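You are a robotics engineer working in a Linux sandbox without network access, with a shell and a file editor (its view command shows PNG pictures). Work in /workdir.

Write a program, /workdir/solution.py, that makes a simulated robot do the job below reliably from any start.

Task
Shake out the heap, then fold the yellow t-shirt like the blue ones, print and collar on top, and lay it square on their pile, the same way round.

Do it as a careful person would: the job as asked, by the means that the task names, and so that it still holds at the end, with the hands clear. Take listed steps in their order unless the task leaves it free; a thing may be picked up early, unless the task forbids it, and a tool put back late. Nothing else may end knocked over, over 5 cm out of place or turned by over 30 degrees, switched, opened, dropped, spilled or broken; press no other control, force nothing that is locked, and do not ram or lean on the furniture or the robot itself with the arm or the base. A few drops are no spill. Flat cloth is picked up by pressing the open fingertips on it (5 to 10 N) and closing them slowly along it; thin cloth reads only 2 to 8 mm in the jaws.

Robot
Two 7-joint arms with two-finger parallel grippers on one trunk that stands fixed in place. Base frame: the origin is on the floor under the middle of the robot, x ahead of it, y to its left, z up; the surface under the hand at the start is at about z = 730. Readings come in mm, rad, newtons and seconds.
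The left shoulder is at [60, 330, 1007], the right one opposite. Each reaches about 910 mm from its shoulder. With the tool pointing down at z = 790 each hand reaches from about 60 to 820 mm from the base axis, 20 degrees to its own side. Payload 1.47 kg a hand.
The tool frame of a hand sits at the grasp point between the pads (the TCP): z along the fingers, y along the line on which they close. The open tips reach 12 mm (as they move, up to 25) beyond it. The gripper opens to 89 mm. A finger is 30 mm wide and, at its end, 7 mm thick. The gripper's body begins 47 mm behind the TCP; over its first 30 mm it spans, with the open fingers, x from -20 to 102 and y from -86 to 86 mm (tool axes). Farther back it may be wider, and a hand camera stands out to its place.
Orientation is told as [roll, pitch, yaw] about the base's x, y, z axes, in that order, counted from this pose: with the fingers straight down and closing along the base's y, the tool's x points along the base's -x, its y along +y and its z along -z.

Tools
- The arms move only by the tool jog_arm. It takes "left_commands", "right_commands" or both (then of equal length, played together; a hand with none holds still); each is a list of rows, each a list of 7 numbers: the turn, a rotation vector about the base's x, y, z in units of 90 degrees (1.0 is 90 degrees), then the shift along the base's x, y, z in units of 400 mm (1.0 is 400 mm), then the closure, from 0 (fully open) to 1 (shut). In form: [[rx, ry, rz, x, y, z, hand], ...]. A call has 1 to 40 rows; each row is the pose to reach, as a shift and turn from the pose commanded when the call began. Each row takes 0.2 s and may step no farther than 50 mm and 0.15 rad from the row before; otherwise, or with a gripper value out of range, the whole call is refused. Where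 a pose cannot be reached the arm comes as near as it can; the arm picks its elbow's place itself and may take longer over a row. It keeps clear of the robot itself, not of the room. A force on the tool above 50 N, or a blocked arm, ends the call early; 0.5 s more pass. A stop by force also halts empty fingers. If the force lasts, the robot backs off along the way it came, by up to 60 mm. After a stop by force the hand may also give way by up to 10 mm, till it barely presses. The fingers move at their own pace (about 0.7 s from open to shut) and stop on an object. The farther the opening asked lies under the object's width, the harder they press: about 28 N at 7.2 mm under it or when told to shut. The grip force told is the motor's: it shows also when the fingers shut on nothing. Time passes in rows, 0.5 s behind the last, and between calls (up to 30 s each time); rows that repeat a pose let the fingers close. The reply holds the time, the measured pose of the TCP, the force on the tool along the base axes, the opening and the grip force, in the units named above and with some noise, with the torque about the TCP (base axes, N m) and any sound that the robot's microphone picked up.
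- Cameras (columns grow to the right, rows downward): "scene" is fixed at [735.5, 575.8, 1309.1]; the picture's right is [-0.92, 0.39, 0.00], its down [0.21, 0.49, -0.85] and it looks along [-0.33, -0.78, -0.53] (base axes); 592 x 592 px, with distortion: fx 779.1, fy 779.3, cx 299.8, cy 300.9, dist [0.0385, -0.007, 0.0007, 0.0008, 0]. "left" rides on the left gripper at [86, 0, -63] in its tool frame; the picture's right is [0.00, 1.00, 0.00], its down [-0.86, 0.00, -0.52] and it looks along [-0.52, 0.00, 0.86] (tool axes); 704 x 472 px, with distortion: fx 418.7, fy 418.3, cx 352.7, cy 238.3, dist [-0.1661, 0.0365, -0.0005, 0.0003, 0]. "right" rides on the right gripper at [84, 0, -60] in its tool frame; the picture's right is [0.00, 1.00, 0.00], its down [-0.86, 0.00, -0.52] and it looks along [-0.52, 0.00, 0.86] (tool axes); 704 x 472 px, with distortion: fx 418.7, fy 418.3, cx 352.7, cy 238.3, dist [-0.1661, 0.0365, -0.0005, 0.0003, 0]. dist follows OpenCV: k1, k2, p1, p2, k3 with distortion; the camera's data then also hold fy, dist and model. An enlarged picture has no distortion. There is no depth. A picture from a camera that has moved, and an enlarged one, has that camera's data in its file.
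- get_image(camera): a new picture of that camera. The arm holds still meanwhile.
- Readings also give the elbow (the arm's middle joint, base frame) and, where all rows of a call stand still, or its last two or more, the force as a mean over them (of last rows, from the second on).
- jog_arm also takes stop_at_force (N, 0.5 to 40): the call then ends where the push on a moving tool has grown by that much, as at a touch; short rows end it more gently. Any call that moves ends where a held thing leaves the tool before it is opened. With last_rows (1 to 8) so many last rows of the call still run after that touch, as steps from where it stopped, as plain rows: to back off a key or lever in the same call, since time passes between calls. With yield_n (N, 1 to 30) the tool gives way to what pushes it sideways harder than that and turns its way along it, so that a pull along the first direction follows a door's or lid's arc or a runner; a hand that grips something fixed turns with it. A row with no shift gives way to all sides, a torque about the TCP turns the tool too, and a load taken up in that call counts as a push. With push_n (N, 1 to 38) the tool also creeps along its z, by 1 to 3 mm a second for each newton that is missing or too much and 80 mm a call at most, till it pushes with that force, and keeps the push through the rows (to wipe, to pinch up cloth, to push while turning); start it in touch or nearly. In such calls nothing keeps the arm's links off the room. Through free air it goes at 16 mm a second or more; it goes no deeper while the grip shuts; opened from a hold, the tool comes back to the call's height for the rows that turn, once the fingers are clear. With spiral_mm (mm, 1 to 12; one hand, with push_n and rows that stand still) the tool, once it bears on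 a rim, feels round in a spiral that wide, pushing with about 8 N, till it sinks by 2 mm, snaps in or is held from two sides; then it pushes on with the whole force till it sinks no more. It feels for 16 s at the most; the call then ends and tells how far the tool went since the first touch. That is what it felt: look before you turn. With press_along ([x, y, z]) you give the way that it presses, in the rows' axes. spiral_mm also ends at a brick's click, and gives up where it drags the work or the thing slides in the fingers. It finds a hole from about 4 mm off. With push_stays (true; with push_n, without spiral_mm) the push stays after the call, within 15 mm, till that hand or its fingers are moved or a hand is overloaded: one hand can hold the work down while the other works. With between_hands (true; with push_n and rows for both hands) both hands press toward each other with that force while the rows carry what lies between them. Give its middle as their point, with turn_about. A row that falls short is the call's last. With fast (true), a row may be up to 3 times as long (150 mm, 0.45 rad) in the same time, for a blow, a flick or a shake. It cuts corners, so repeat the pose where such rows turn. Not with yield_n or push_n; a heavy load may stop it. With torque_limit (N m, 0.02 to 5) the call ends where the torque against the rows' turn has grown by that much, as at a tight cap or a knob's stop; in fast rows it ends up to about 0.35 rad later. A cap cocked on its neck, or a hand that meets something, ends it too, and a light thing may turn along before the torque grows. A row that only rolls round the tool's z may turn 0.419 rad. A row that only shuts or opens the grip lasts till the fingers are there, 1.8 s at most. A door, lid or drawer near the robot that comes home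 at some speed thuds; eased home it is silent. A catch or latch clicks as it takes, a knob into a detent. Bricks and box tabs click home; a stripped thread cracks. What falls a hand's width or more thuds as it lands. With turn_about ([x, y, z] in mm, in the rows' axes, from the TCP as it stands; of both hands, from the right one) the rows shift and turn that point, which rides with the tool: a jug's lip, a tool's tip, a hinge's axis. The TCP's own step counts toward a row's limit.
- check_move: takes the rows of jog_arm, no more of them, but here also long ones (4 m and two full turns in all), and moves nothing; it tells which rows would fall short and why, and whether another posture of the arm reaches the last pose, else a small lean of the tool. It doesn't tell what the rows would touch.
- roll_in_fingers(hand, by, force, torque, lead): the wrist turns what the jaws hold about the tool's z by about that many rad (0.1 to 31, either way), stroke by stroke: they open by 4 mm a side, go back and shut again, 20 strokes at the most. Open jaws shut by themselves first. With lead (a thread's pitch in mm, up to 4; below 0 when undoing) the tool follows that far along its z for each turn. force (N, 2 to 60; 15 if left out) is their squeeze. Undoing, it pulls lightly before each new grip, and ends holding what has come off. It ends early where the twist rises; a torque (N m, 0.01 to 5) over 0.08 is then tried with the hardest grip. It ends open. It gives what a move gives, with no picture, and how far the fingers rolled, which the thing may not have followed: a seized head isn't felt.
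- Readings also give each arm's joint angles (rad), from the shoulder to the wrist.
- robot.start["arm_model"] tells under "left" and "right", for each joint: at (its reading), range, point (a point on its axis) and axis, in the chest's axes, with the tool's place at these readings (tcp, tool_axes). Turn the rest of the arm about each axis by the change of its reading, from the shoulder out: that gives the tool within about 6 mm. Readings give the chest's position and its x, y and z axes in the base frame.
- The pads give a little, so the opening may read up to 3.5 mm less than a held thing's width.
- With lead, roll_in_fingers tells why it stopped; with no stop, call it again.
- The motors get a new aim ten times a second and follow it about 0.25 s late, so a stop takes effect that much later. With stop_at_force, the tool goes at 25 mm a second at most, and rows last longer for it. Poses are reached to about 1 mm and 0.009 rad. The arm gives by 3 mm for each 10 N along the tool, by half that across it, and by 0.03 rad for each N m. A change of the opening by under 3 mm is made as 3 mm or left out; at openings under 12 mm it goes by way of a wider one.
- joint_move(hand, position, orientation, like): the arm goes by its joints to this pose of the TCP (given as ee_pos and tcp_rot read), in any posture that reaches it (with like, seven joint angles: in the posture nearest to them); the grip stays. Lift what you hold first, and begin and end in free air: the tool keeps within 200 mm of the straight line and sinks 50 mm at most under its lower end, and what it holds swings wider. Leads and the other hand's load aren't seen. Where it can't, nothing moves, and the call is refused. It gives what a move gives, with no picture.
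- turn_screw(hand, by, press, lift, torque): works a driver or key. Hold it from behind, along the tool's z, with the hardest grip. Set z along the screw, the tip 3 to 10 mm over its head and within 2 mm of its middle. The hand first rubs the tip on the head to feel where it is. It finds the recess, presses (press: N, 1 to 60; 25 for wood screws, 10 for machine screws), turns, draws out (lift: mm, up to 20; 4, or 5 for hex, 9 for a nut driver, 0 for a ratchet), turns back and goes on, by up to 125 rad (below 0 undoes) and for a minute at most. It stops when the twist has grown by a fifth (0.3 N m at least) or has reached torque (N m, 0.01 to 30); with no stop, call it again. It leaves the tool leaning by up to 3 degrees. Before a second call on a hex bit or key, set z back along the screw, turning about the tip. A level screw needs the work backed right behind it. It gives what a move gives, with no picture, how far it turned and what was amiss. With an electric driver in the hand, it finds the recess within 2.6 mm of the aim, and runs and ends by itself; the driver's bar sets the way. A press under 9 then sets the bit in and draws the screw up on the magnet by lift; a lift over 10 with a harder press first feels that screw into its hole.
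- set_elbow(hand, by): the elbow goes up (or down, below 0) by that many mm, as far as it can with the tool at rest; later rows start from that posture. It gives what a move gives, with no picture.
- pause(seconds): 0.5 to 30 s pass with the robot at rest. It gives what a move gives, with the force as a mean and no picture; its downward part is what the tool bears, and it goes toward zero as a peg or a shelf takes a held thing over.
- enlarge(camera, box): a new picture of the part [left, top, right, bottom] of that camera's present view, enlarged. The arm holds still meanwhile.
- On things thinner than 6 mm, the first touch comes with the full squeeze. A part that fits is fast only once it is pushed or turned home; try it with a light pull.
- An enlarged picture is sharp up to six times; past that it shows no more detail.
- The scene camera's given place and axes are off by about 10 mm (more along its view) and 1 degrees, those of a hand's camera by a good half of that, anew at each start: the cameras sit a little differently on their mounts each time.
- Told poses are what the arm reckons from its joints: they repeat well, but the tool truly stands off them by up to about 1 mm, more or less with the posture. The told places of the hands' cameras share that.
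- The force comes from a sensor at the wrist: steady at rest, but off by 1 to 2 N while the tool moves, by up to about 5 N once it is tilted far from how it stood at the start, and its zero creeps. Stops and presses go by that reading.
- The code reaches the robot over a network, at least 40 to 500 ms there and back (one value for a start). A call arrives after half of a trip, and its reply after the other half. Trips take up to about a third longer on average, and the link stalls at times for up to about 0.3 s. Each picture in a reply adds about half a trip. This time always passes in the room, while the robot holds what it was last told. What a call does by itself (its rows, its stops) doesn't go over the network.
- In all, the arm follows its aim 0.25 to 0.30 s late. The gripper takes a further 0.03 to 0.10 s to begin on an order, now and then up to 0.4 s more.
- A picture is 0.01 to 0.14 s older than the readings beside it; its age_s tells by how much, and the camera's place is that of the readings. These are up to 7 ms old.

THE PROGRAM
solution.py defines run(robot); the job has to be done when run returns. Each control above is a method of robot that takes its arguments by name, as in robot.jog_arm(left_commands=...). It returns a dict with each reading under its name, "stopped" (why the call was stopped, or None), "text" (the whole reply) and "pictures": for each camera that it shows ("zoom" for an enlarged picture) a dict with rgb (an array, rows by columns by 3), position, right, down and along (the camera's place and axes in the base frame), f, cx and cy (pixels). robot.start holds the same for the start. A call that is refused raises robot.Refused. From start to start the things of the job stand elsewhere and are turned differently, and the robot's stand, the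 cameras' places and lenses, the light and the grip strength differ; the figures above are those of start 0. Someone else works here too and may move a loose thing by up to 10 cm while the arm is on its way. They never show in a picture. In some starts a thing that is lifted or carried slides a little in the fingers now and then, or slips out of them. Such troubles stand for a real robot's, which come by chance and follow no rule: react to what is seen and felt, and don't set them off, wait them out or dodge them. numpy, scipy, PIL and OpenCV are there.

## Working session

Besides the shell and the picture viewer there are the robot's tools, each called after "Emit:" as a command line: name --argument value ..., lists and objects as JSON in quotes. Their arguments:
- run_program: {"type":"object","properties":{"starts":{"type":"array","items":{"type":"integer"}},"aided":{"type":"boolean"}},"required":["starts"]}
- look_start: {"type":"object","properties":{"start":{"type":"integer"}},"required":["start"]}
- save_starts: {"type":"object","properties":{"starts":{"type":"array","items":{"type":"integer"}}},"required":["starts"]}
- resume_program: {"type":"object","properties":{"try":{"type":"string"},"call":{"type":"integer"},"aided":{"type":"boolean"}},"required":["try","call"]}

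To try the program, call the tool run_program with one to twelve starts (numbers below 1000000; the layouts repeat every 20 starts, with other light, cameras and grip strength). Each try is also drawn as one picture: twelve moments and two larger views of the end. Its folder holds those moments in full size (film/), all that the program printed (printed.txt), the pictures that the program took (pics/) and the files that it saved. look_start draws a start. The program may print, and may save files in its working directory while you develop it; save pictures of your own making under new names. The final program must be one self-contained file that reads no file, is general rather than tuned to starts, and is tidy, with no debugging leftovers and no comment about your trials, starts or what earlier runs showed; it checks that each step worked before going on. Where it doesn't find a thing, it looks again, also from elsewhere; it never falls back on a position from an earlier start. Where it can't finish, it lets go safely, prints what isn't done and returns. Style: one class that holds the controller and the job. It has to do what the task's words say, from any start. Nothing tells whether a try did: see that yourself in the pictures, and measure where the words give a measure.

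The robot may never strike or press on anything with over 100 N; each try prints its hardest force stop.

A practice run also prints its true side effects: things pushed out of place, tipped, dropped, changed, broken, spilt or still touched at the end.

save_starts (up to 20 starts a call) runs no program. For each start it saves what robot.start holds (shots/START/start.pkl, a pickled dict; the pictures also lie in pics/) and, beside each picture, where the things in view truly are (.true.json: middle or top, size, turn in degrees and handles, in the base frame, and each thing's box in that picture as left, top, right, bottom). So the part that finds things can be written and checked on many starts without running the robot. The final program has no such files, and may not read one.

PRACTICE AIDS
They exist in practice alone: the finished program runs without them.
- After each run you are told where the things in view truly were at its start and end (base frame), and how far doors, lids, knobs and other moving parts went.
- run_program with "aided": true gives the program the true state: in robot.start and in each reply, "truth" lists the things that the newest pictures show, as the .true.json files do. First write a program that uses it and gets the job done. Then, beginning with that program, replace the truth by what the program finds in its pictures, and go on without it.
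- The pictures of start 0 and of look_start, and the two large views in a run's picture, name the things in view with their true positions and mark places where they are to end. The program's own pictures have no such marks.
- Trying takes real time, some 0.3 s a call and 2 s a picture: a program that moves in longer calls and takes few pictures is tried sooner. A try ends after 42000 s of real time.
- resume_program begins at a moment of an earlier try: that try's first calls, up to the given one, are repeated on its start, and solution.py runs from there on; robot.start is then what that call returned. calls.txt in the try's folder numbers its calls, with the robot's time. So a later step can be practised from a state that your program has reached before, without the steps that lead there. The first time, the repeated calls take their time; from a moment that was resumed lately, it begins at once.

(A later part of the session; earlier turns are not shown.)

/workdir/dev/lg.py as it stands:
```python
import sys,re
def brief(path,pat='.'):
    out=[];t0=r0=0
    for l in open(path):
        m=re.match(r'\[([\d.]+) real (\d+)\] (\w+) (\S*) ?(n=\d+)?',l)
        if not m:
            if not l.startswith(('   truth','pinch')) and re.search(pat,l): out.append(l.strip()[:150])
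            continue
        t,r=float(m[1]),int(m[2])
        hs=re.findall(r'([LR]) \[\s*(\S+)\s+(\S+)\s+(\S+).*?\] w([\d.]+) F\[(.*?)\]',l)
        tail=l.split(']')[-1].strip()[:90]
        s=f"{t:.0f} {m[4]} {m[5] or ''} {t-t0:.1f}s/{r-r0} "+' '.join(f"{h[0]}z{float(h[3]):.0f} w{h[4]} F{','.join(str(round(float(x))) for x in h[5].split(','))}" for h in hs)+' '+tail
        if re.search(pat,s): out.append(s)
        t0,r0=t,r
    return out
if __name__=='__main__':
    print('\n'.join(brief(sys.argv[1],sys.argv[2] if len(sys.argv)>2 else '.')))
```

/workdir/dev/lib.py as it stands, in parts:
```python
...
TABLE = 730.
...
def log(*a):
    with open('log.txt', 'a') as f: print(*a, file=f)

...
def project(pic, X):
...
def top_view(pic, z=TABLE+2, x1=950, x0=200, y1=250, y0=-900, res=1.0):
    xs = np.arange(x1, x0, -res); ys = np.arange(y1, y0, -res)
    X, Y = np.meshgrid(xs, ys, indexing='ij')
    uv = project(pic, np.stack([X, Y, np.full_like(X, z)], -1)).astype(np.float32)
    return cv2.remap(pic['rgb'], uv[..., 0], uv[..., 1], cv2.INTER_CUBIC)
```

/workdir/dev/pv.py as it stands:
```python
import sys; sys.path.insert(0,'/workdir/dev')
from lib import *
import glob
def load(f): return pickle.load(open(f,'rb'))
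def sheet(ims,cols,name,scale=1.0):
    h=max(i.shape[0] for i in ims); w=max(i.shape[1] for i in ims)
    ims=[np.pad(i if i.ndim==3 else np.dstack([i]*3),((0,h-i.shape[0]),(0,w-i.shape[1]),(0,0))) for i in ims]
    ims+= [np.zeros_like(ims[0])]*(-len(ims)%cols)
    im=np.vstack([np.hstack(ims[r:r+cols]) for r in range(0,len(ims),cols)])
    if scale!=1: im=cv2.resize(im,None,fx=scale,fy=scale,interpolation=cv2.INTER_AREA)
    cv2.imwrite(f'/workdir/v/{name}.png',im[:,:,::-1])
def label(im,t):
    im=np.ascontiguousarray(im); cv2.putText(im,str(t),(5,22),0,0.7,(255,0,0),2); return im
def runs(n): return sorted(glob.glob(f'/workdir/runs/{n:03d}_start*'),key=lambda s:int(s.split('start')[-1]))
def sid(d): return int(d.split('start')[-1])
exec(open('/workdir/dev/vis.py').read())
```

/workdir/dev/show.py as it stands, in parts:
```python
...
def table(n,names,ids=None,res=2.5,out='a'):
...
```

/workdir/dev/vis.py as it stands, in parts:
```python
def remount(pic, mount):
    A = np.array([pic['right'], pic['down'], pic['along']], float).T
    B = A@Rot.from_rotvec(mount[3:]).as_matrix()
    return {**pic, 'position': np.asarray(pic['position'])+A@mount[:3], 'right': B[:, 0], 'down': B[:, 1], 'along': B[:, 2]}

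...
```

View /workdir/v/a.png

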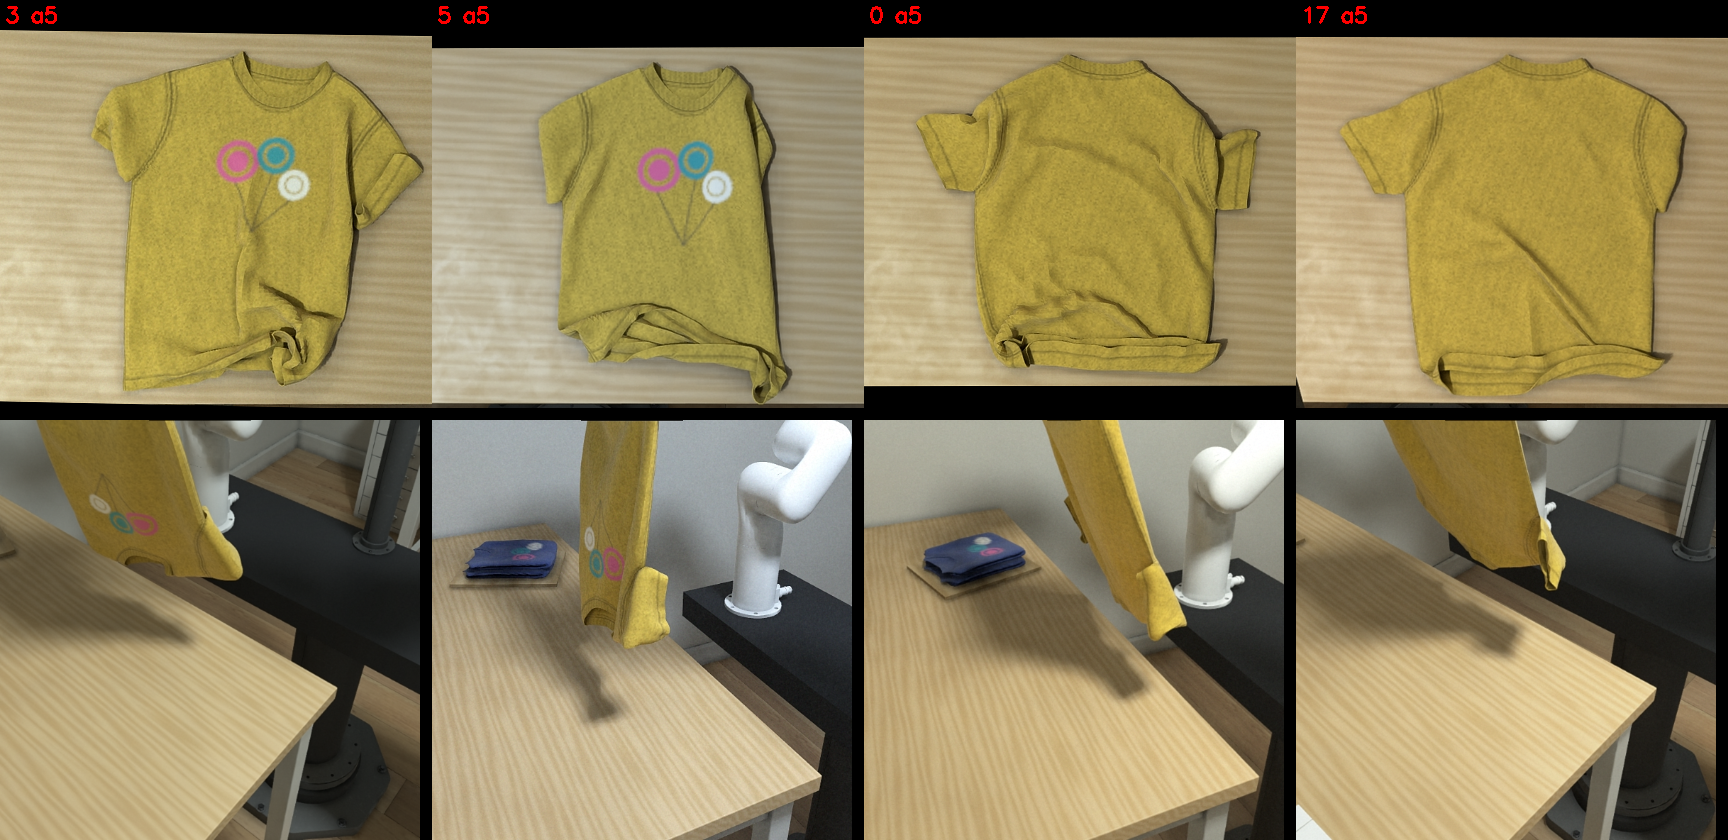

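```bash
cd /workdir/dev; python3 -c "
from pv import *
for s in range(20):
    p=load(f'/workdir/shots/{s}/start.pkl')['pictures']['scene']
    uv=project(p,[[420,-150,930],[420,-150,1100],[600,-150,900]])
    print(s,np.round(p['position']),round(p['f']),p['rgb'].shape[:2],np.round(uv).astype(int).tolist())
"
cat > st.py <<'EOF'
from pv import *
def tops(n=5):
    out=[]
    for d in runs(n):
        for f in sorted(glob.glob(d+'/z_*.pkl')):
            out.append((sid(d),f.split('_')[-1][:-4],f))
    return out
if __name__=='__main__':
    ims=[]
    for s,nm,f in tops():
        if (s,nm) in [(0,'a3'),(3,'a3'),(6,'a3'),(9,'a3'),(1,'a4'),(8,'a3'),(4,'a3'),(9,'a4')]:
            z=load(f); t=top_view(remount(z,z['mount']),TABLE+5,760,280,100,-480,1.0)
            L=np.log(t[...,:2].astype(np.float32).sum(2)+10)
            r=cv2.GaussianBlur(L,(0,0),3.5)-cv2.GaussianBlur(L,(0,0),1.2)
            ims.append(label(np.dstack([np.clip(128-r*2000,0,255).astype(np.uint8)]*3),f'{s} {nm}'))
    sheet(ims,4,'a',0.8)
EOF
python3 st.py
```

```text
0 [ 736.  576. 1309.] 779 (592, 592) [[308, 210], [309, 56], [152, 265]]
1 [ 875.  494. 1286.] 791 (592, 592) [[250, 221], [244, 61], [102, 298]]
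2 [ 786.  396. 1515.] 791 (592, 592) [[254, 219], [246, 84], [114, 313]]
3 [ 880.  358. 1440.] 791 (592, 592) [[203, 197], [187, 46], [75, 309]]
4 [ 647. -385. 1492.] 697 (592, 592) [[151, 427], [110, 312], [341, 507]]
5 [ 782.  564. 1300.] 791 (592, 592) [[304, 233], [304, 79], [149, 292]]
6 [ 965. -391. 1304.] 774 (592, 592) [[84, 290], [47, 100], [210, 420]]
7 [ 932.  514. 1313.] 791 (592, 592) [[222, 232], [214, 83], [87, 308]]
8 [ 821.  560. 1301.] 791 (592, 592) [[302, 205], [302, 50], [152, 266]]
9 [ 939.   94. 1489.] 628 (592, 592) [[232, 186], [217, 65], [179, 315]]
10 [ 682. -482. 1443.] 721 (592, 592) [[149, 389], [114, 244], [340, 467]]
11 [ 788.  416. 1460.] 731 (592, 592) [[245, 218], [236, 83], [110, 304]]
12 [ 934.  171. 1477.] 730 (592, 592) [[140, 220], [109, 82], [70, 367]]
13 [ 849.  480. 1370.] 738 (592, 592) [[239, 190], [231, 45], [105, 268]]
14 [ 666. -418. 1485.] 662 (592, 592) [[128, 411], [84, 296], [310, 472]]
15 [ 912. -434. 1353.] 753 (592, 592) [[102, 339], [68, 167], [243, 461]]
16 [ 842.  467. 1418.] 751 (592, 592) [[235, 197], [226, 56], [102, 280]]
17 [ 897.  386. 1378.] 791 (592, 592) [[230, 188], [219, 28], [94, 290]]
18 [ 895.  311. 1485.] 650 (592, 592) [[243, 177], [232, 55], [146, 274]]
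19 [ 842.  298. 1493.] 791 (592, 592) [[217, 181], [201, 35], [92, 305]]
```

View /workdir/v/a.png

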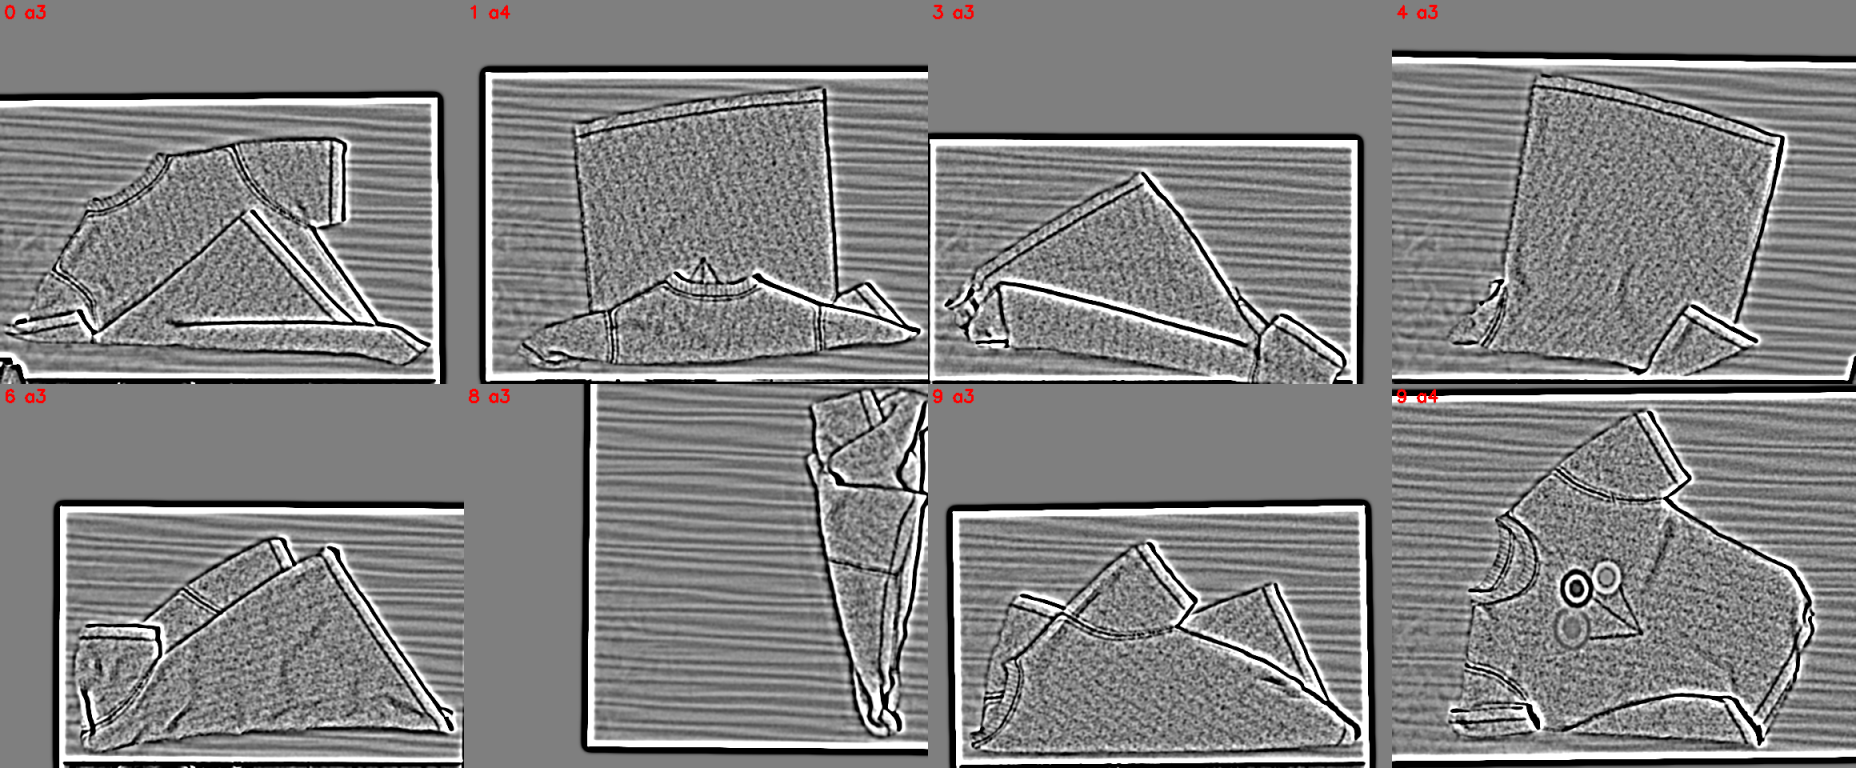

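```bash
cd /workdir; for s in 0 1 3 4 6 8 14; do python3 dev/lg.py runs/005_start$s/log.txt ' down ' | sed -E 's/^[0-9]+ down n=[0-9]+ [0-9.]+s\/[0-9]+ //' | tr '\n' '|' | cut -c1-260; echo; done; cat runs/005_start*/log.txt runs/006*/log.txt | grep -oE '(stopped in|row [0-9]+ (was|is)|out of reach|not reach|sound|heard).*' | sed -E 's/[0-9]+/N/g' | cut -c1-260 | sort | uniq -c | sort -rn | head; python3 dev/lg.py runs/005_start8/log.txt 'close|lift|stretch|shake|fling|lay' | tail -5;  python3 dev/lg.py runs/005_start14/log.txt 'close|lift|stretch|shake|fling|lay' | sed -n 7,11p
```

```text
Rz733 w32.8 F-1,0,6 |Rz733 w32.0 F-1,-1,8 |Lz733 w32.3 F0,1,5 Rz731 w32.0 F0,0,3 |Lz732 w32.8 F0,2,7 Rz733 w31.7 F-1,-1,6 |Lz733 w32.3 F-1,1,6 Rz733 w32.0 F-1,0,5 |

Rz731 w46.4 F-1,-1,5 |Rz730 w45.6 F1,0,2 |Lz731 w46.4 F0,1,4 Rz729 w45.6 F1,0,0 |Lz730 w45.6 F0,0,0 Rz732 w46.0 F0,0,4 |Lz732 w46.0 F0,0,4 Rz731 w45.6 F0,0,2 |

Rz732 w46.4 F0,0,5 |Rz731 w46.1 F0,-1,4 |Lz734 w46.4 F1,0,6 Rz730 w45.4 F0,0,1 |Lz732 w46.4 F0,0,4 Rz732 w45.4 F-1,0,3 |Lz732 w45.4 F0,0,4 Rz733 w46.4 F-1,0,6 |

Rz734 w32.7 F1,0,6 |Rz733 w32.3 F-1,-1,9 |Lz734 w32.3 F0,2,5 Rz732 w32.3 F0,0,7 |Lz738 w32.0 F0,1,2 Rz733 w33.3 F-3,-2,15 |Lz732 w31.7 F0,1,5 Rz733 w31.7 F0,-1,6 |

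Rz733 w32.6 F-2,0,10 |Rz735 w32.3 F-2,-1,12 |Lz735 w32.6 F1,0,7 Rz734 w32.3 F-3,0,12 |Lz734 w32.3 F0,1,9 Rz734 w32.3 F-1,0,8 |

Rz734 w32.4 F-1,-1,7 |Rz734 w32.0 F-2,-2,10 |Lz732 w32.4 F0,0,5 Rz732 w32.9 F0,0,5 |Lz832 w31.5 F0,0,1 Rz828 w31.5 F0,0,0 left hand out of reach, approached as far as the arm can: row 5 (row 5: the arm would meet|

Rz733 w32.0 F-1,0,7 |Rz734 w29.6 F-1,-1,9 |Lz733 w31.6 F-1,1,6 Rz733 w32.8 F-1,0,9 |Lz736 w33.2 F-1,1,10 Rz735 w32.0 F0,0,5 |

     19 stopped in row N (right hand): the force on the tool changed by as much as was asked; the commanded pose now lies on the row's line, as far along as the tool got
     14 stopped in row N (left hand): the force on the tool changed by as much as was asked; the commanded pose now lies on the row's line, as far along as the tool got
      5 stopped in row N (right hand): the held thing left the tool; the commanded pose is now the measured one
      2 stopped in row N (right hand): the force on the tool passed its limit at N N (the readings are from after the stop); the commanded pose is now the measured one
      2 out of reach, approached as far as the arm can: row N (row N: the arm would meet the other arm; short by N.N mm and N.N rad) stops so far: N
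      1 out of reach, approached as far as the arm can: row N (row N: the arm would meet the other arm; short by N.N mm and N.N rad) stops so far: N stopped in row N (left hand): the arm was blocked (arm near the other arm); the commanded pose is now the measured one
105 close n=10 1.4s/5 Lz800 w28.8 F0,0,1 Rz818 w28.3 F0,0,0 right hand out of reach, approached as far as the arm can: row 1 (row 1: the arm would mee
108 lift n=7 2.8s/8 Lz1239 w28.8 F0,0,1 Rz1239 w28.3 F0,0,0 stops so far: 1
111 stretch n=6 3.8s/11 Lz1240 w28.8 F0,0,1 Rz1240 w28.3 F0,0,0 stops so far: 1
114 shake n=8 2.8s/9 Lz1206 w28.8 F0,0,1 Rz1204 w28.3 F0,0,0 stops so far: 1
119 lay n=19 5.0s/33 Lz748 w48.8 F0,0,0 Rz748 w48.3 F0,0,0 stops so far: 1
74 lay n=18 5.1s/178 Rz748 w48.8 F0,0,0 
90 close n=8 8.2s/388 Lz840 w4.0 F0,0,0 Rz840 w6.0 F0,0,0 
92 lift n=5 2.6s/86 Lz1179 w4.0 F0,0,0 Rz1178 w5.6 F0,1,0 
94 stretch n=6 1.9s/67 Lz1180 w4.0 F0,0,0 Rz1179 w0.0 F0,0,0 stopped in row 4 (right hand): the held thing left the tool; the commanded pose is now the
97 shake n=8 2.6s/91 Lz1146 w4.0 F0,0,0 Rz1145 w0.0 F0,0,0 
```

```bash
mkdir -p /workdir/src; cd /workdir/src; cat > a_head.py <<'EOF'
"""Shakes out a heaped t-shirt, folds it and lays it on the pile of folded ones.

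Lengths are in mm and angles in degrees, in the base frame.
A hand's pose is [x, y, z, heading, lean x, lean y]: the place of the shut fingertips, the way
that the hand's camera stands out, and the way that the fingers lean from straight down.
A place on the shirt is [u, v]: u runs from the top of the collar to the hem, v across.
"""
from itertools import combinations
from types import SimpleNamespace

import cv2
import numpy as np
from scipy import ndimage
from scipy.optimize import least_squares
from scipy.spatial.transform import Rotation

SIDE = {'left': 1, 'right': -1}
SHOULDER = {hand: np.array([60., 330*side, 1007]) for hand, side in SIDE.items()}
TIP = 24.           # from the TCP to the shut fingertips
WRIST = 271.        # from the fingertips to the wrist's centre
FULL_OPENING = 89.

MAP_CORNER = np.array([1000., 250.])    # far left corner of the overhead map
MAP_SHAPE = (640, 1120)
PIXEL = 1.25

HALF_SHIRT = [(8, 0), (6, 30), (0, 48), (15, 60), (45, 134), (105, 247), (185, 199), (181, 158), (437, 158)]
SHIRT = np.array(HALF_SHIRT+[(u, -v) for u, v in HALF_SHIRT[:0:-1]], float)
SHIRT_LENGTH, HALF_WIDTH = HALF_SHIRT[-1]


# ---------------------------------------------------------------- plane geometry

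def unit(vector):
    return np.asarray(vector, float)/max(np.linalg.norm(vector), 1e-9)


def bearing(vector):
    return np.degrees(np.arctan2(vector[1], vector[0]))


def toward(angle):
    return np.array([np.cos(np.radians(angle)), np.sin(np.radians(angle))])


def wrap(angle):
    return (angle+180) % 360-180


def distance(a, b):
    return np.linalg.norm(np.subtract(a, b), axis=-1)


def to_local(frame, points):
    """Points of the table as seen in a frame [x, y, bearing of its u axis]."""
    return (points-frame[:2])@np.array([toward(frame[2]), toward(frame[2]+90)]).T


def to_table(frame, points):
    return frame[:2]+np.asarray(points, float)@np.array([toward(frame[2]), toward(frame[2]+90)])

EOF
cat > c_vision.py <<'EOF'

# ---------------------------------------------------------------- cameras

def camera_axes(picture):
    return np.array([picture['right'], picture['down'], picture['along']], float)


def remount(picture, error):
    """The picture with its camera shifted and turned by a mounting error (camera axes)."""
    axes = camera_axes(picture)
    right, down, along = Rotation.from_rotvec(error[3:]).as_matrix().T@axes
    return {**picture, 'position': picture['position']+error[:3]@axes, 'right': right, 'down': down, 'along': along}


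def project(picture, points):
    local = (np.asarray(points, float)-picture['position'])@camera_axes(picture).T
    depth = np.maximum(local[..., 2], 1e-3)
    x, y = local[..., 0]/depth, local[..., 1]/depth
    k1, k2, p1, p2, k3 = picture.get('dist', [0]*5)
    r2 = np.minimum(x*x+y*y, 4)
    gain = 1+r2*(k1+r2*(k2+r2*k3))
    column = picture['f']*(x*gain+2*p1*x*y+p2*(r2+2*x*x))+picture['cx']
    row = picture.get('fy', picture['f'])*(y*gain+p1*(r2+2*y*y)+2*p2*x*y)+picture['cy']
    return np.where((r2 < 4)[..., None], np.stack([column, row], -1), -1e4)


def on_plane(picture, rays, height):
    """Where rays, given in the camera's axes, meet a level plane."""
    ways = rays@camera_axes(picture)
    return picture['position'][:2]+ways[:, :2]*(height-picture['position'][2])/ways[:, 2:]


def map_to_table(cells):
    """From [row, column] of the overhead map to [x, y]."""
    return MAP_CORNER-np.asarray(cells, float)*PIXEL


def at_height(points, height):
    return np.concatenate([points, np.full(np.shape(points)[:-1]+(1,), height)], -1)


def overhead(picture, height):
    """The picture redrawn as a map of a level plane."""
    grid = map_to_table(np.moveaxis(np.indices(np.array(MAP_SHAPE)//8+1)*8, 0, -1))
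    coarse = project(picture, at_height(grid, height)).astype(np.float32)
    rows, columns = np.indices(MAP_SHAPE, np.float32)/8
    source = cv2.remap(coarse, columns, rows, cv2.INTER_LINEAR)
    return cv2.remap(picture['rgb'], source, None, cv2.INTER_CUBIC)


def sample(image, points):
    """The values of an overhead map at points of the table."""
    cells = np.moveaxis((MAP_CORNER-points)/PIXEL, -1, 0)
    return ndimage.map_coordinates(image, cells, order=1, mode='nearest')


def matching_rays(pictures, table):
    """For each pair of pictures, the rays to the spots that both show."""
    sift = cv2.SIFT_create(contrastThreshold=0.015, edgeThreshold=8)
    found = []
    for picture in pictures:
        top = overhead(picture, table+30)
        lit = (cv2.blur(top.max(2), (5, 5)) > 45).astype(np.uint8)
        lit[map_to_table(np.arange(MAP_SHAPE[0])[:, None])[:, 0] < 300] = 0
        spots, looks = sift.detectAndCompute(cv2.cvtColor(top, cv2.COLOR_RGB2GRAY), lit)
        places = map_to_table(np.reshape([spot.pt[::-1] for spot in spots], (-1, 2)))
        found.append((places, (at_height(places, table+30)-picture['position'])@camera_axes(picture).T, looks))
    pairs = []
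    for i, j in combinations(range(len(pictures)), 2):
        (places_i, rays_i, looks_i), (places_j, rays_j, looks_j) = found[i], found[j]
        if min(len(places_i), len(places_j)) < 4:
            continue
        near = (distance(places_i[:, None], places_j[None]) < 70).astype(np.uint8)
        hits = np.array([(m[0].queryIdx, m[0].trainIdx)
                         for m in cv2.BFMatcher().knnMatch(looks_i, looks_j, 2, mask=near)
                         if len(m) == 2 and m[0].distance < min(0.65*m[1].distance, 220)])
        if len(hits) > 3:
            pairs.append((i, j, rays_i[hits[:, 0]], rays_j[hits[:, 1]]))
    return pairs


def mounting_error(pictures, table):
    """How a hand's camera sits off its told place, from overlapping pictures of the table."""
    pairs = matching_rays(pictures, table)
    if not pairs:
        return np.zeros(6)
    spread = np.array([5, 5, 5, .01, .01, .01])

    def misses(guess):
        cameras = [remount(picture, guess*spread) for picture in pictures]
        gaps = [0.7*guess]
        for i, j, rays_i, rays_j in pairs:
            across = np.cross(rays_i@camera_axes(cameras[i]), rays_j@camera_axes(cameras[j]))
            gaps.append(across@(cameras[i]['position']-cameras[j]['position'])/np.linalg.norm(across, axis=1))
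        return np.concatenate(gaps)

    guess = np.zeros(6)
    for scale in (6, 2, 0.8):
        guess = least_squares(misses, guess, loss='cauchy', f_scale=scale).x
    error = guess*spread
    cameras = [remount(picture, error) for picture in pictures]
    rises = []
    for i, j, rays_i, rays_j in pairs:
        rise, miss = crossing_height(cameras[i], rays_i, cameras[j], rays_j, table)
        rises += list(rise[(miss < 2) & (np.abs(rise) < 16)])
    if len(rises) > 20:
        error[2] += np.median(rises)
    return error


def crossing_height(first, first_rays, second, second_rays, level):
    """How far above a level the rays of two cameras cross, and by how much they miss each other."""
    gap, raised = (on_plane(first, first_rays, z)-on_plane(second, second_rays, z) for z in (level, level+1))
    slope = raised-gap
    rise = -(gap*slope).sum(1)/(slope*slope).sum(1)
    return rise, np.linalg.norm(gap+rise[:, None]*slope, axis=1)


# ---------------------------------------------------------------- finding cloth

def disc(radius):
    size = 2*round(radius/PIXEL)+1
    return cv2.getStructuringElement(cv2.MORPH_ELLIPSE, (size, size))


def table_colour(top):
    return np.median(top[::4, ::4][top[::4, ::4].max(2) > 80], axis=0)


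def colour_masks(image, wood):
    """The yellow, blue, pink and teal parts of a picture, judged against the table's colour."""
    smooth = cv2.GaussianBlur(image.astype(np.float32), (0, 0), 0.8)+1
    red, green, blue = np.moveaxis(smooth/(wood/wood.max()).astype(np.float32), -1, 0)
    lit = smooth.max(2) > 30
    paleness = blue/np.minimum(red, green)
    sure = lit & (paleness < 0.6) & (green > 0.75*red)
    limit = (1+np.median(paleness[sure]))/2 if sure.any() else 0
    return SimpleNamespace(
        yellow=lit & (paleness < limit) & (green > 0.7*red),
        blue=lit & (blue > 1.7*red) & (blue > 1.6*green),
        pink=lit & (green < 0.72*red) & (blue > 1.25*green),
        teal=lit & (green > 1.35*red) & (blue < 1.6*green))


def find_cloth(top, wood, colour):
    """The largest patch of cloth of that colour in an overhead map, or None."""
    masks = colour_masks(top, wood)
    cloth = cv2.morphologyEx(getattr(masks, colour).astype(np.uint8), cv2.MORPH_OPEN, disc(1.5))
    printed = (masks.pink | masks.teal) & (cv2.dilate(cloth, np.ones((31, 31), np.uint8)) > 0)
    cloth = cv2.morphologyEx(cloth | printed, cv2.MORPH_CLOSE, disc(3))
    outlines = cv2.findContours(cloth, cv2.RETR_EXTERNAL, cv2.CHAIN_APPROX_NONE)[0]
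    outline = max(outlines, key=cv2.contourArea, default=None)
    if outline is None or cv2.contourArea(outline)*PIXEL**2 < 8000:
        return None
    mask = cv2.drawContours(np.zeros_like(cloth), [outline], 0, 1, cv2.FILLED)
    edge = even_loop(map_to_table(outline[:, 0, ::-1]))
    along = np.roll(edge, -4, 0)-np.roll(edge, 4, 0)
    inward = np.c_[-along[:, 1], along[:, 0]]/np.maximum(np.linalg.norm(along, axis=1), 1e-6)[:, None]
    shade = np.log(top[..., :2].sum(2, dtype=np.float32)+10)
    return SimpleNamespace(
        top=top, mask=mask, edge=edge, inward=inward, area=mask.sum()*PIXEL**2,
        points=map_to_table(np.argwhere(mask[::2, ::2])*2),
        pink=map_to_table(np.argwhere(masks.pink & (mask > 0))),
        printed=map_to_table(np.argwhere(printed & (mask > 0))),
        lines=cv2.GaussianBlur(shade, (0, 0), 3.5/PIXEL)-cv2.GaussianBlur(shade, (0, 0), 1.2/PIXEL))


def even_loop(points):
    """A closed outline, smoothed, running anticlockwise in steps of 2 mm."""
    if cv2.contourArea(points.astype(np.float32), True) < 0:
        points = points[::-1]
    points = ndimage.gaussian_filter1d(points, 1.5, axis=0, mode='wrap')
    points = np.r_[points, points[:1]]
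    run = np.r_[0, np.cumsum(distance(points[1:], points[:-1]))]
    steps = np.arange(0, run[-1], 2)
    return np.stack([np.interp(steps, run, column) for column in points.T], -1)


def find_corners(cloth):
    """The outline's corners: their place, their way out and how much of a circle round them is cloth."""
    kernel = disc(30).astype(np.float32)
    fill = sample(cv2.filter2D(cloth.mask.astype(np.float32), -1, kernel/kernel.sum()), cloth.edge)
    corners = []
    for i in np.flatnonzero((fill == ndimage.minimum_filter1d(fill, 25, mode='wrap')) & (fill < 0.41)):
        tip = cloth.edge[i]
        out = tip-cloth.points[distance(cloth.points, tip) < 45].mean(0)
        corners.append(SimpleNamespace(index=i, tip=tip, out=bearing(out), fill=fill[i]))
    return corners


def find_stitching(cloth):
    """For each point of the outline, whether a hem's line of stitches runs just inside it."""
    depths = np.arange(9, 19)
    darkness = sample(cloth.lines, cloth.edge[:, None]+cloth.inward[:, None]*depths[:, None])
    return ndimage.uniform_filter1d(darkness, 9, axis=0, mode='wrap').max(1) > 0.028


def find_hems(cloth, corners, stitched):
    """The straight, stitched stretches of the outline, as (length, first corner, last corner)."""
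    hems = []
    for pair in combinations(corners, 2):
        for first, last in (pair, pair[::-1]):
            part = (first.index+np.arange((last.index-first.index) % len(cloth.edge))) % len(cloth.edge)
            length = distance(first.tip, last.tip)
            bow = np.abs(to_local(np.r_[first.tip, bearing(last.tip-first.tip)], cloth.edge[part])[:, 1]).max()
            if 50 < length < 345 and bow < 6+0.07*length and stitched[part[5:-5]].mean() > 0.65:
                hems.append((length, first, last))
    return sorted(hems, key=lambda hem: -hem[0])


def fit_shirt(cloth):
    """The frame in which the pattern of a flat shirt best fits the outline."""
    margin = np.array([200, 400])
    drawing = cv2.polylines(np.ones((850, 800), np.uint8), [np.int32(SHIRT+margin)[:, ::-1].copy()], True, 0)
    gaps = cv2.distanceTransform(drawing, cv2.DIST_L2, 5)
    edge = cloth.edge[::3]

    def misses(frame):
        return ndimage.map_coordinates(gaps, (to_local(frame, edge)+margin).T, order=1, mode='nearest')

    guesses = [np.r_[cloth.points.mean(0)-205*toward(angle), angle] for angle in range(0, 360, 10)]
    fits = []
    for frame in sorted(guesses, key=lambda frame: np.minimum(misses(frame), 40).mean())[:4]:
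        for scale in (15, 4):
            fit = least_squares(misses, frame, loss='cauchy', f_scale=scale, x_scale=[1, 1, .2], max_nfev=25)
            frame = fit.x
        fits.append(fit)
    return min(fits, key=lambda fit: fit.cost).x


def extents(points, axis, stations):
    """How far the points reach, both ways, along one axis at given stations of the other."""
    reach = [points[np.abs(points[:, 1-axis]-station) < 3, axis] for station in stations]
    return np.array([(part.min(), part.max()) if len(part) else (np.inf, -np.inf) for part in reach]).T

EOF
cat > /workdir/dev/t1.py <<'EOF'
import sys,glob,pickle,time
exec(open('/workdir/src/a_head.py').read()); exec(open('/workdir/src/c_vision.py').read())
np.set_printoptions(precision=1, suppress=True, linewidth=200)
def load(f): return pickle.load(open(f,'rb'))
def sheet(ims,cols,name,scale=1.0):
    h=max(i.shape[0] for i in ims); w=max(i.shape[1] for i in ims)
    ims=[np.pad(i,((0,h-i.shape[0]),(0,w-i.shape[1]),(0,0))) for i in ims]; ims+=[np.zeros_like(ims[0])]*(-len(ims)%cols)
    im=np.vstack([np.hstack(ims[r:r+cols]) for r in range(0,len(ims),cols)])
    if scale!=1: im=cv2.resize(im,None,fx=scale,fy=scale,interpolation=cv2.INTER_AREA)
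    cv2.imwrite(f'/workdir/v/{name}.png',im[:,:,::-1])
def px(p): return tuple(int(round(c)) for c in ((MAP_CORNER-np.asarray(p)[:2])/PIXEL)[::-1])
def crop(im,t='',x1=810,x0=270,y1=130,y0=-490):
    (c0,r0),(c1,r1)=px([x1,y1]),px([x0,y0]); im=np.ascontiguousarray(im[r0:r1,c0:c1]); cv2.putText(im,str(t),(5,28),0,1,(255,0,0),2); return im
def old(s,nm):
    p=load(glob.glob(f'/workdir/runs/005_start{s}/p_*_{nm}.pkl')[0]); z=load(glob.glob(f'/workdir/runs/005_start{s}/z_*_{nm}.pkl')[0])
    wood=table_colour(overhead(remount(p,p['mount']),735))
    return find_cloth(overhead(remount(z,z['mount']),735),wood,'yellow')
def draw(c):
    im=c.top.copy(); cs=find_corners(c); st=find_stitching(c)
    for p,s in zip(c.edge,st): cv2.circle(im,px(p),2 if s else 0,(255,0,0) if s else (0,0,0),-1)
    for k in cs: cv2.circle(im,px(k.tip),7,(0,0,255),2)
    for L,a,b in find_hems(c,cs,st): cv2.line(im,px(a.tip),px(b.tip),(0,255,0),2); cv2.putText(im,f'{L:.0f}',px((a.tip+b.tip)/2),0,.8,(0,90,0),2)
    return im
if __name__=='__main__':
    ims=[]
    for s in (0,1,2,3,4,5,6,8,9,14,15,17):
        for nm in ('a3','a4','a5'):
            if (s in (6,9,14,8) and nm=='a5') or (s,nm)==(8,'a4'): continue
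            t=time.process_time(); c=old(s,nm); ims.append(crop(draw(c),f'{s} {nm} {c.area/1480:.0f}'))
    print(time.process_time()-t)
    sheet(ims,7,'a',0.55)
EOF
cd /workdir/dev; python3 t1.py
```

```text
0.1773596099999999
```

View /workdir/v/a.png

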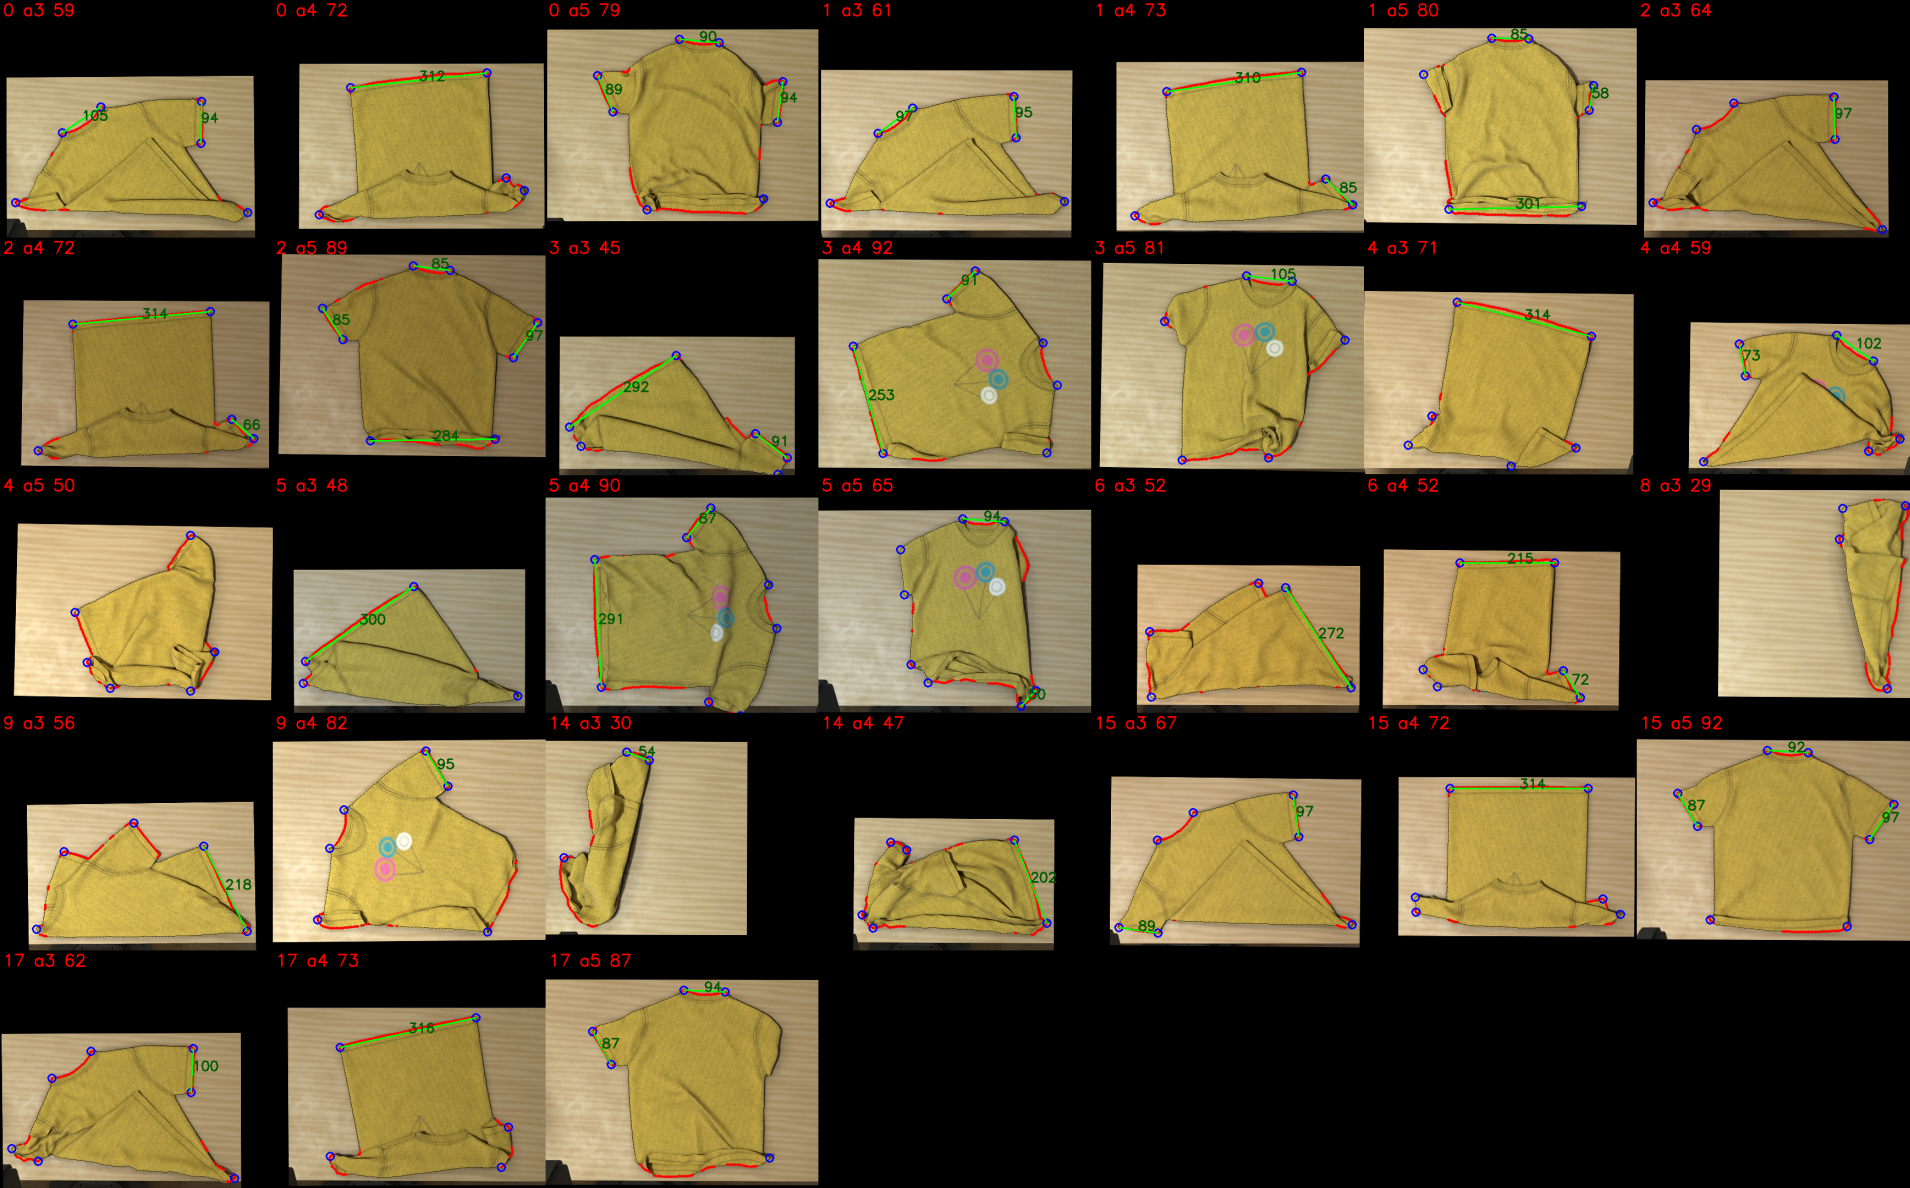

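```bash
cd /workdir/src; cat > b_arm.py <<'EOF'

# ---------------------------------------------------------------- poses and reach

def pose_at(place, height, heading=0., lean=0.):
    """A pose whose fingers lean toward the heading, so that the camera is on top."""
    return np.r_[place[:2], height, heading, lean*toward(heading)]


def shifted(pose, shift=(0, 0), rise=0.):
    return pose+np.r_[shift, rise, np.zeros(len(pose)-3)]


def opened(pose, opening):
    return np.r_[pose[:6], opening]


def turn_of(pose):
    tilt = Rotation.from_rotvec([pose[5], -pose[4], 0], degrees=True)
    return tilt*Rotation.from_euler('z', 180+pose[3], degrees=True)


def finger_way(poses):
    lean = np.radians(poses[..., 4:6])
    size = np.linalg.norm(lean, axis=-1, keepdims=True)
    return np.concatenate([lean*np.sinc(size/np.pi), -np.cos(size)], -1)


def tcp_of(pose):
    return pose[:3]-TIP*finger_way(pose)


def view_from(x, y, z, heading=0.):
    """The pose in which a hand's camera looks straight down from that point."""
    pose = pose_at([0, 0], 0, heading, 31)
    pose[:3] = np.array([x, y, z])-turn_of(pose).apply([-85, 0, 61+TIP])
    return pose


def reachable(hand, poses):
    way = finger_way(poses)
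    arm = poses[..., :3]-WRIST*way-SHOULDER[hand]
    along = (arm*way).sum(-1)
    return np.hypot(np.linalg.norm(arm-along[..., None]*way, axis=-1)-76, along) < 618


def within_reach(hand, pose):
    """The pose, leaning away from the shoulder as far as is needed to reach it."""
    arm = pose[:3]-SHOULDER[hand]
    full = unit(arm[:2])*(np.degrees(np.arctan2(np.linalg.norm(arm[:2]), -arm[2]))-20)
    trials = np.tile(pose, (26, 1))
    trials[:, 4:6] += np.linspace(0, 1, 26)[:, None]*(full-pose[4:6])
    good = reachable(hand, trials)
    return trials[good.argmax() if good.any() else -1]


def pinch_options(hand, place, out, height, turn=0.):
    """The poses that can pinch at a place, and their costs.

    The fingers stand level and best close square to the direction out. The wrist keeps
    room for a later turn.
    """
    outward = bearing(place-SHOULDER[hand][:2])
    poses, costs = [], []
    for askew in range(-180, 180, 15):
        heading = outward+wrap(out+askew-outward)
        if abs(heading-outward) > 135 or abs(heading+turn+20*SIDE[hand]) > 125:
            continue
        for lean in (0, 8, 16, 24, 32, 40, 48):
            tip = place+7*toward(heading)*(lean > 0)
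            poses.append(pose_at(tip, height+15*np.sin(np.radians(lean)), heading, lean))
            costs.append(min(abs(askew), 180-abs(askew))+lean+0.05*abs(heading-outward))
    poses = np.reshape(poses, (-1, 6))
    good = reachable(hand, poses)
    return poses[good], np.array(costs)[good]


def hands_clear(left, right):
    """For all pairs of poses, whether the grippers, their cameras and the arms stay apart."""
    bulk, arms = [], []
    for hand, poses in (('left', left), ('right', right)):
        way = finger_way(poses)
        out = at_height(toward(poses[:, 3]).T, 0)
        out -= way*(out*way).sum(1)[:, None]
        body = poses[:, :3]-85*way
        bulk.append(np.stack([body, body-90*way, body+85*out/np.linalg.norm(out, axis=1)[:, None]], 1))
        wrist = (poses[:, :3]-WRIST*way)[:, None, :2]
        arms.append(wrist+np.linspace(0, 0.7, 6)[:, None]*(SHOULDER[hand][:2]-wrist))
    radii = np.array([72, 55, 35])
    apart = distance(bulk[0][:, None, :, None], bulk[1][None, :, None]) > radii[:, None]+radii
    return apart.all((2, 3)) & (distance(arms[0][:, None, :, None], arms[1][None, :, None]) > 140).all((2, 3))


def pinch_pair(first, second, height, square_up=False):
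    """The best poses for pinching two (place, out) holds, one with each hand, or None.

    With square_up, the hands will afterwards be turned to stand side by side.
    """
    best, least = None, np.inf
    for left, right in ((first, second), (second, first)):
        turn = wrap(90-bearing(left[0]-right[0]))
        if abs(turn) > 115:
            continue
        (lefts, left_costs), (rights, right_costs) = (
            pinch_options(hand, *hold, height, turn*square_up) for hand, hold in (('left', left), ('right', right)))
        if len(lefts) and len(rights):
            costs = np.where(hands_clear(lefts, rights), left_costs[:, None]+right_costs+0.2*abs(turn), np.inf)
            i, j = np.unravel_index(costs.argmin(), costs.shape)
            if costs[i, j] < least:
                best, least = {'left': lefts[i], 'right': rights[j]}, costs[i, j]
    return best

EOF
cat > d_shape.py <<'EOF'

def hold_at(cloth, tip, inset=16):
    """Where to pinch a tip of the outline, and the way in which the tip points."""
    out = bearing(tip-cloth.points[distance(cloth.points, tip) < 45].mean(0))
    return tip-inset*toward(out), out


def farthest(cloth, frame, way, between=(-np.inf, np.inf)):
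    """The point of the outline that lies farthest along a way of the frame, within a range of u."""
    local = to_local(frame, cloth.edge)
    inside = (local[:, 0] > between[0]) & (local[:, 0] < between[1])
    return cloth.edge[np.where(inside, local@way, -np.inf).argmax()]


def read_shirt(cloth):
    """How nearly the cloth lies as a flat shirt does, or None where it doesn't look like one."""
    if cloth.area < 85000:
        return None
    frame = fit_shirt(cloth)
    local = to_local(frame, cloth.edge)
    across = np.array([-125, -90, -48, 0, 48, 90, 125])
    tops, _ = extents(local, 0, across)
    shoulders = np.abs(tops-np.interp(np.abs(across), *np.array(HALF_SHIRT[:6]).T[::-1]))
    if np.sort(shoulders)[-3] > 15:
        return None
    _, hem = extents(local, 0, np.arange(-120, 121, 30))
    low, high = extents(local, 1, np.arange(220, 371, 30))
    shirt = SimpleNamespace(frame=frame, face_up=len(cloth.printed) > 60)
    shirt.sleeves = [farthest(cloth, frame, [-0.25, side], (0, 230)) for side in (1, -1)]
    shirt.hem = [farthest(cloth, frame, [1, side], (280, 480)) for side in (1, -1)]
    corners = to_local(frame, np.array(shirt.hem))
    shirt.hem_good = hem.min() > 380 and np.ptp(hem) < 40 and corners[0, 1]-corners[1, 1] > 275
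    shirt.flat = bool(shirt.hem_good and shoulders.max() < 22
                      and (high-low).min() > 285 and np.abs(np.r_[low, high]).max() < HALF_WIDTH+25
                      and np.abs(to_local(frame, np.array(shirt.sleeves))[:, 1]).min() > 182)
    return shirt


def read_box(cloth, heading):
    """The rectangle that a folded thing fills. Its frame lies in its middle, u near the heading."""
    angle = cv2.minAreaRect(cloth.edge.astype(np.float32))[2]
    frame = np.r_[cloth.points.mean(0), heading+(angle-heading+45) % 90-45]
    for _ in range(2):
        local = to_local(frame, cloth.edge)
        stations = [np.linspace(*np.percentile(to_local(frame, cloth.points)[:, axis], [12, 88]), 12) for axis in (0, 1)]
        sides, ends = extents(local, 1, stations[0]), extents(local, 0, stations[1])
        limits = np.array([np.median(ends, axis=1), np.median(sides, axis=1)])
        slope = np.median([(side[6:]-side[:6])/(stations[0][6]-stations[0][0]) for side in sides])
        frame = np.r_[to_table(frame, limits.mean(1)), frame[2]+np.degrees(np.arctan(slope))]
    size = np.ptp(limits, axis=1)
    return SimpleNamespace(frame=frame, size=size, fill=cloth.area/size.prod(),
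                           sticking_out=(np.abs(to_local(frame, cloth.edge))-size/2).max())


def spreading_holds(cloth, last_held):
    """Pairs of tips by which to spread the cloth, the most promising first, as (tip, tip, whole hem)."""
    corners = find_corners(cloth)
    hems = find_hems(cloth, corners, find_stitching(cloth))
    cuffs = [(a, b) for length, a, b in hems if length < 115 and max(a.fill, b.fill) < 0.35]
    bottom = next(((length, a, b) for length, a, b in hems if length > 140), None)
    stitched = {corner.index for pair in cuffs+([bottom[1:]] if bottom else []) for corner in pair}
    ranked = []
    for a, b in combinations(corners, 2):
        ends = {a.index, b.index}
        score = distance(a.tip, b.tip)+sum(250*(0.4-c.fill)+50*(c.index in stitched) for c in (a, b))
        whole_hem = bool(bottom and bottom[0] > 275 and ends == {c.index for c in bottom[1:]})
        score += 1000*whole_hem
        if bottom and bottom[0] <= 275:
            for cuff in cuffs:
                sleeve = max(cuff, key=lambda c: distance(c.tip, cloth.points.mean(0)))
                score += 300*(ends == {sleeve.index, min(bottom[1:], key=lambda c: distance(c.tip, sleeve.tip)).index})
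        if len(last_held) == 2 and all(distance(last_held, c.tip).min() < 90 for c in (a, b)):
            score -= 300+1000*whole_hem
        ranked.append((score, a.tip, b.tip, whole_hem))
    return [entry[1:] for entry in sorted(ranked, key=lambda entry: -entry[0])]

EOF
cat > /workdir/dev/t2.py <<'EOF'
from t1 import *
exec(open('/workdir/src/b_arm.py').read()); exec(open('/workdir/src/d_shape.py').read())
import re
def held(s,nm):
    sp=[float(l.split()[1]) for l in open(f'/workdir/runs/005_start{s}/log.txt') if l.startswith('span')]
    k=int(nm[1])-3 if nm[0]=='a' else -1
    return [np.array([345,-195+g*sp[k]/2]) for g in (1,-1)] if 0<=k<len(sp) else []
def show(c,last,t):
    im=c.top.copy(); sh=read_shirt(c)
    if sh:
        cv2.polylines(im,[np.array([px(p) for p in to_table(sh.frame,SHIRT)])],True,(255,0,255),1)
        for p in sh.sleeves+sh.hem: cv2.circle(im,px(p),6,(255,0,255),-1)
        t+=f' F{int(sh.flat)}H{int(sh.hem_good)}U{int(sh.face_up)}'
    for a,b,hem in spreading_holds(c,last)[:6]:
        ps=pinch_pair(hold_at(c,a),hold_at(c,b),730,True)
        if ps:
            cv2.line(im,px(a),px(b),(0,200,0) if hem else (0,0,255),2)
            for h,p in ps.items():
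                cv2.arrowedLine(im,px(p),px(p[:2]+50*toward(p[3])),(255,0,0) if h=='left' else (0,0,0),3)
                if p[4:6].any(): cv2.putText(im,f'{np.linalg.norm(p[4:6]):.0f}',px(p),0,.8,(255,255,255),2)
            break
    return crop(im,t)
if __name__=='__main__':
    ims=[]
    for s in (0,1,2,3,4,5,6,8,9,14,15,17):
        for nm in ('heap','a1','a3','a4','a5'):
            if (s in (6,9,14,8) and nm=='a5') or (s,nm)==(8,'a4') or (s in (1,2,15) and nm in ('a3','a4','heap')) or (s in (5,9,14,17) and nm=='heap'): continue
            t=time.process_time(); c=old(s,nm); ims.append(show(c,held(s,nm),f'{s} {nm}'))
    print(time.process_time()-t)
    sheet(ims,7,'a',0.55)
EOF
cd /workdir/dev; python3 t2.py
```

```text
0.25812276999999995
```

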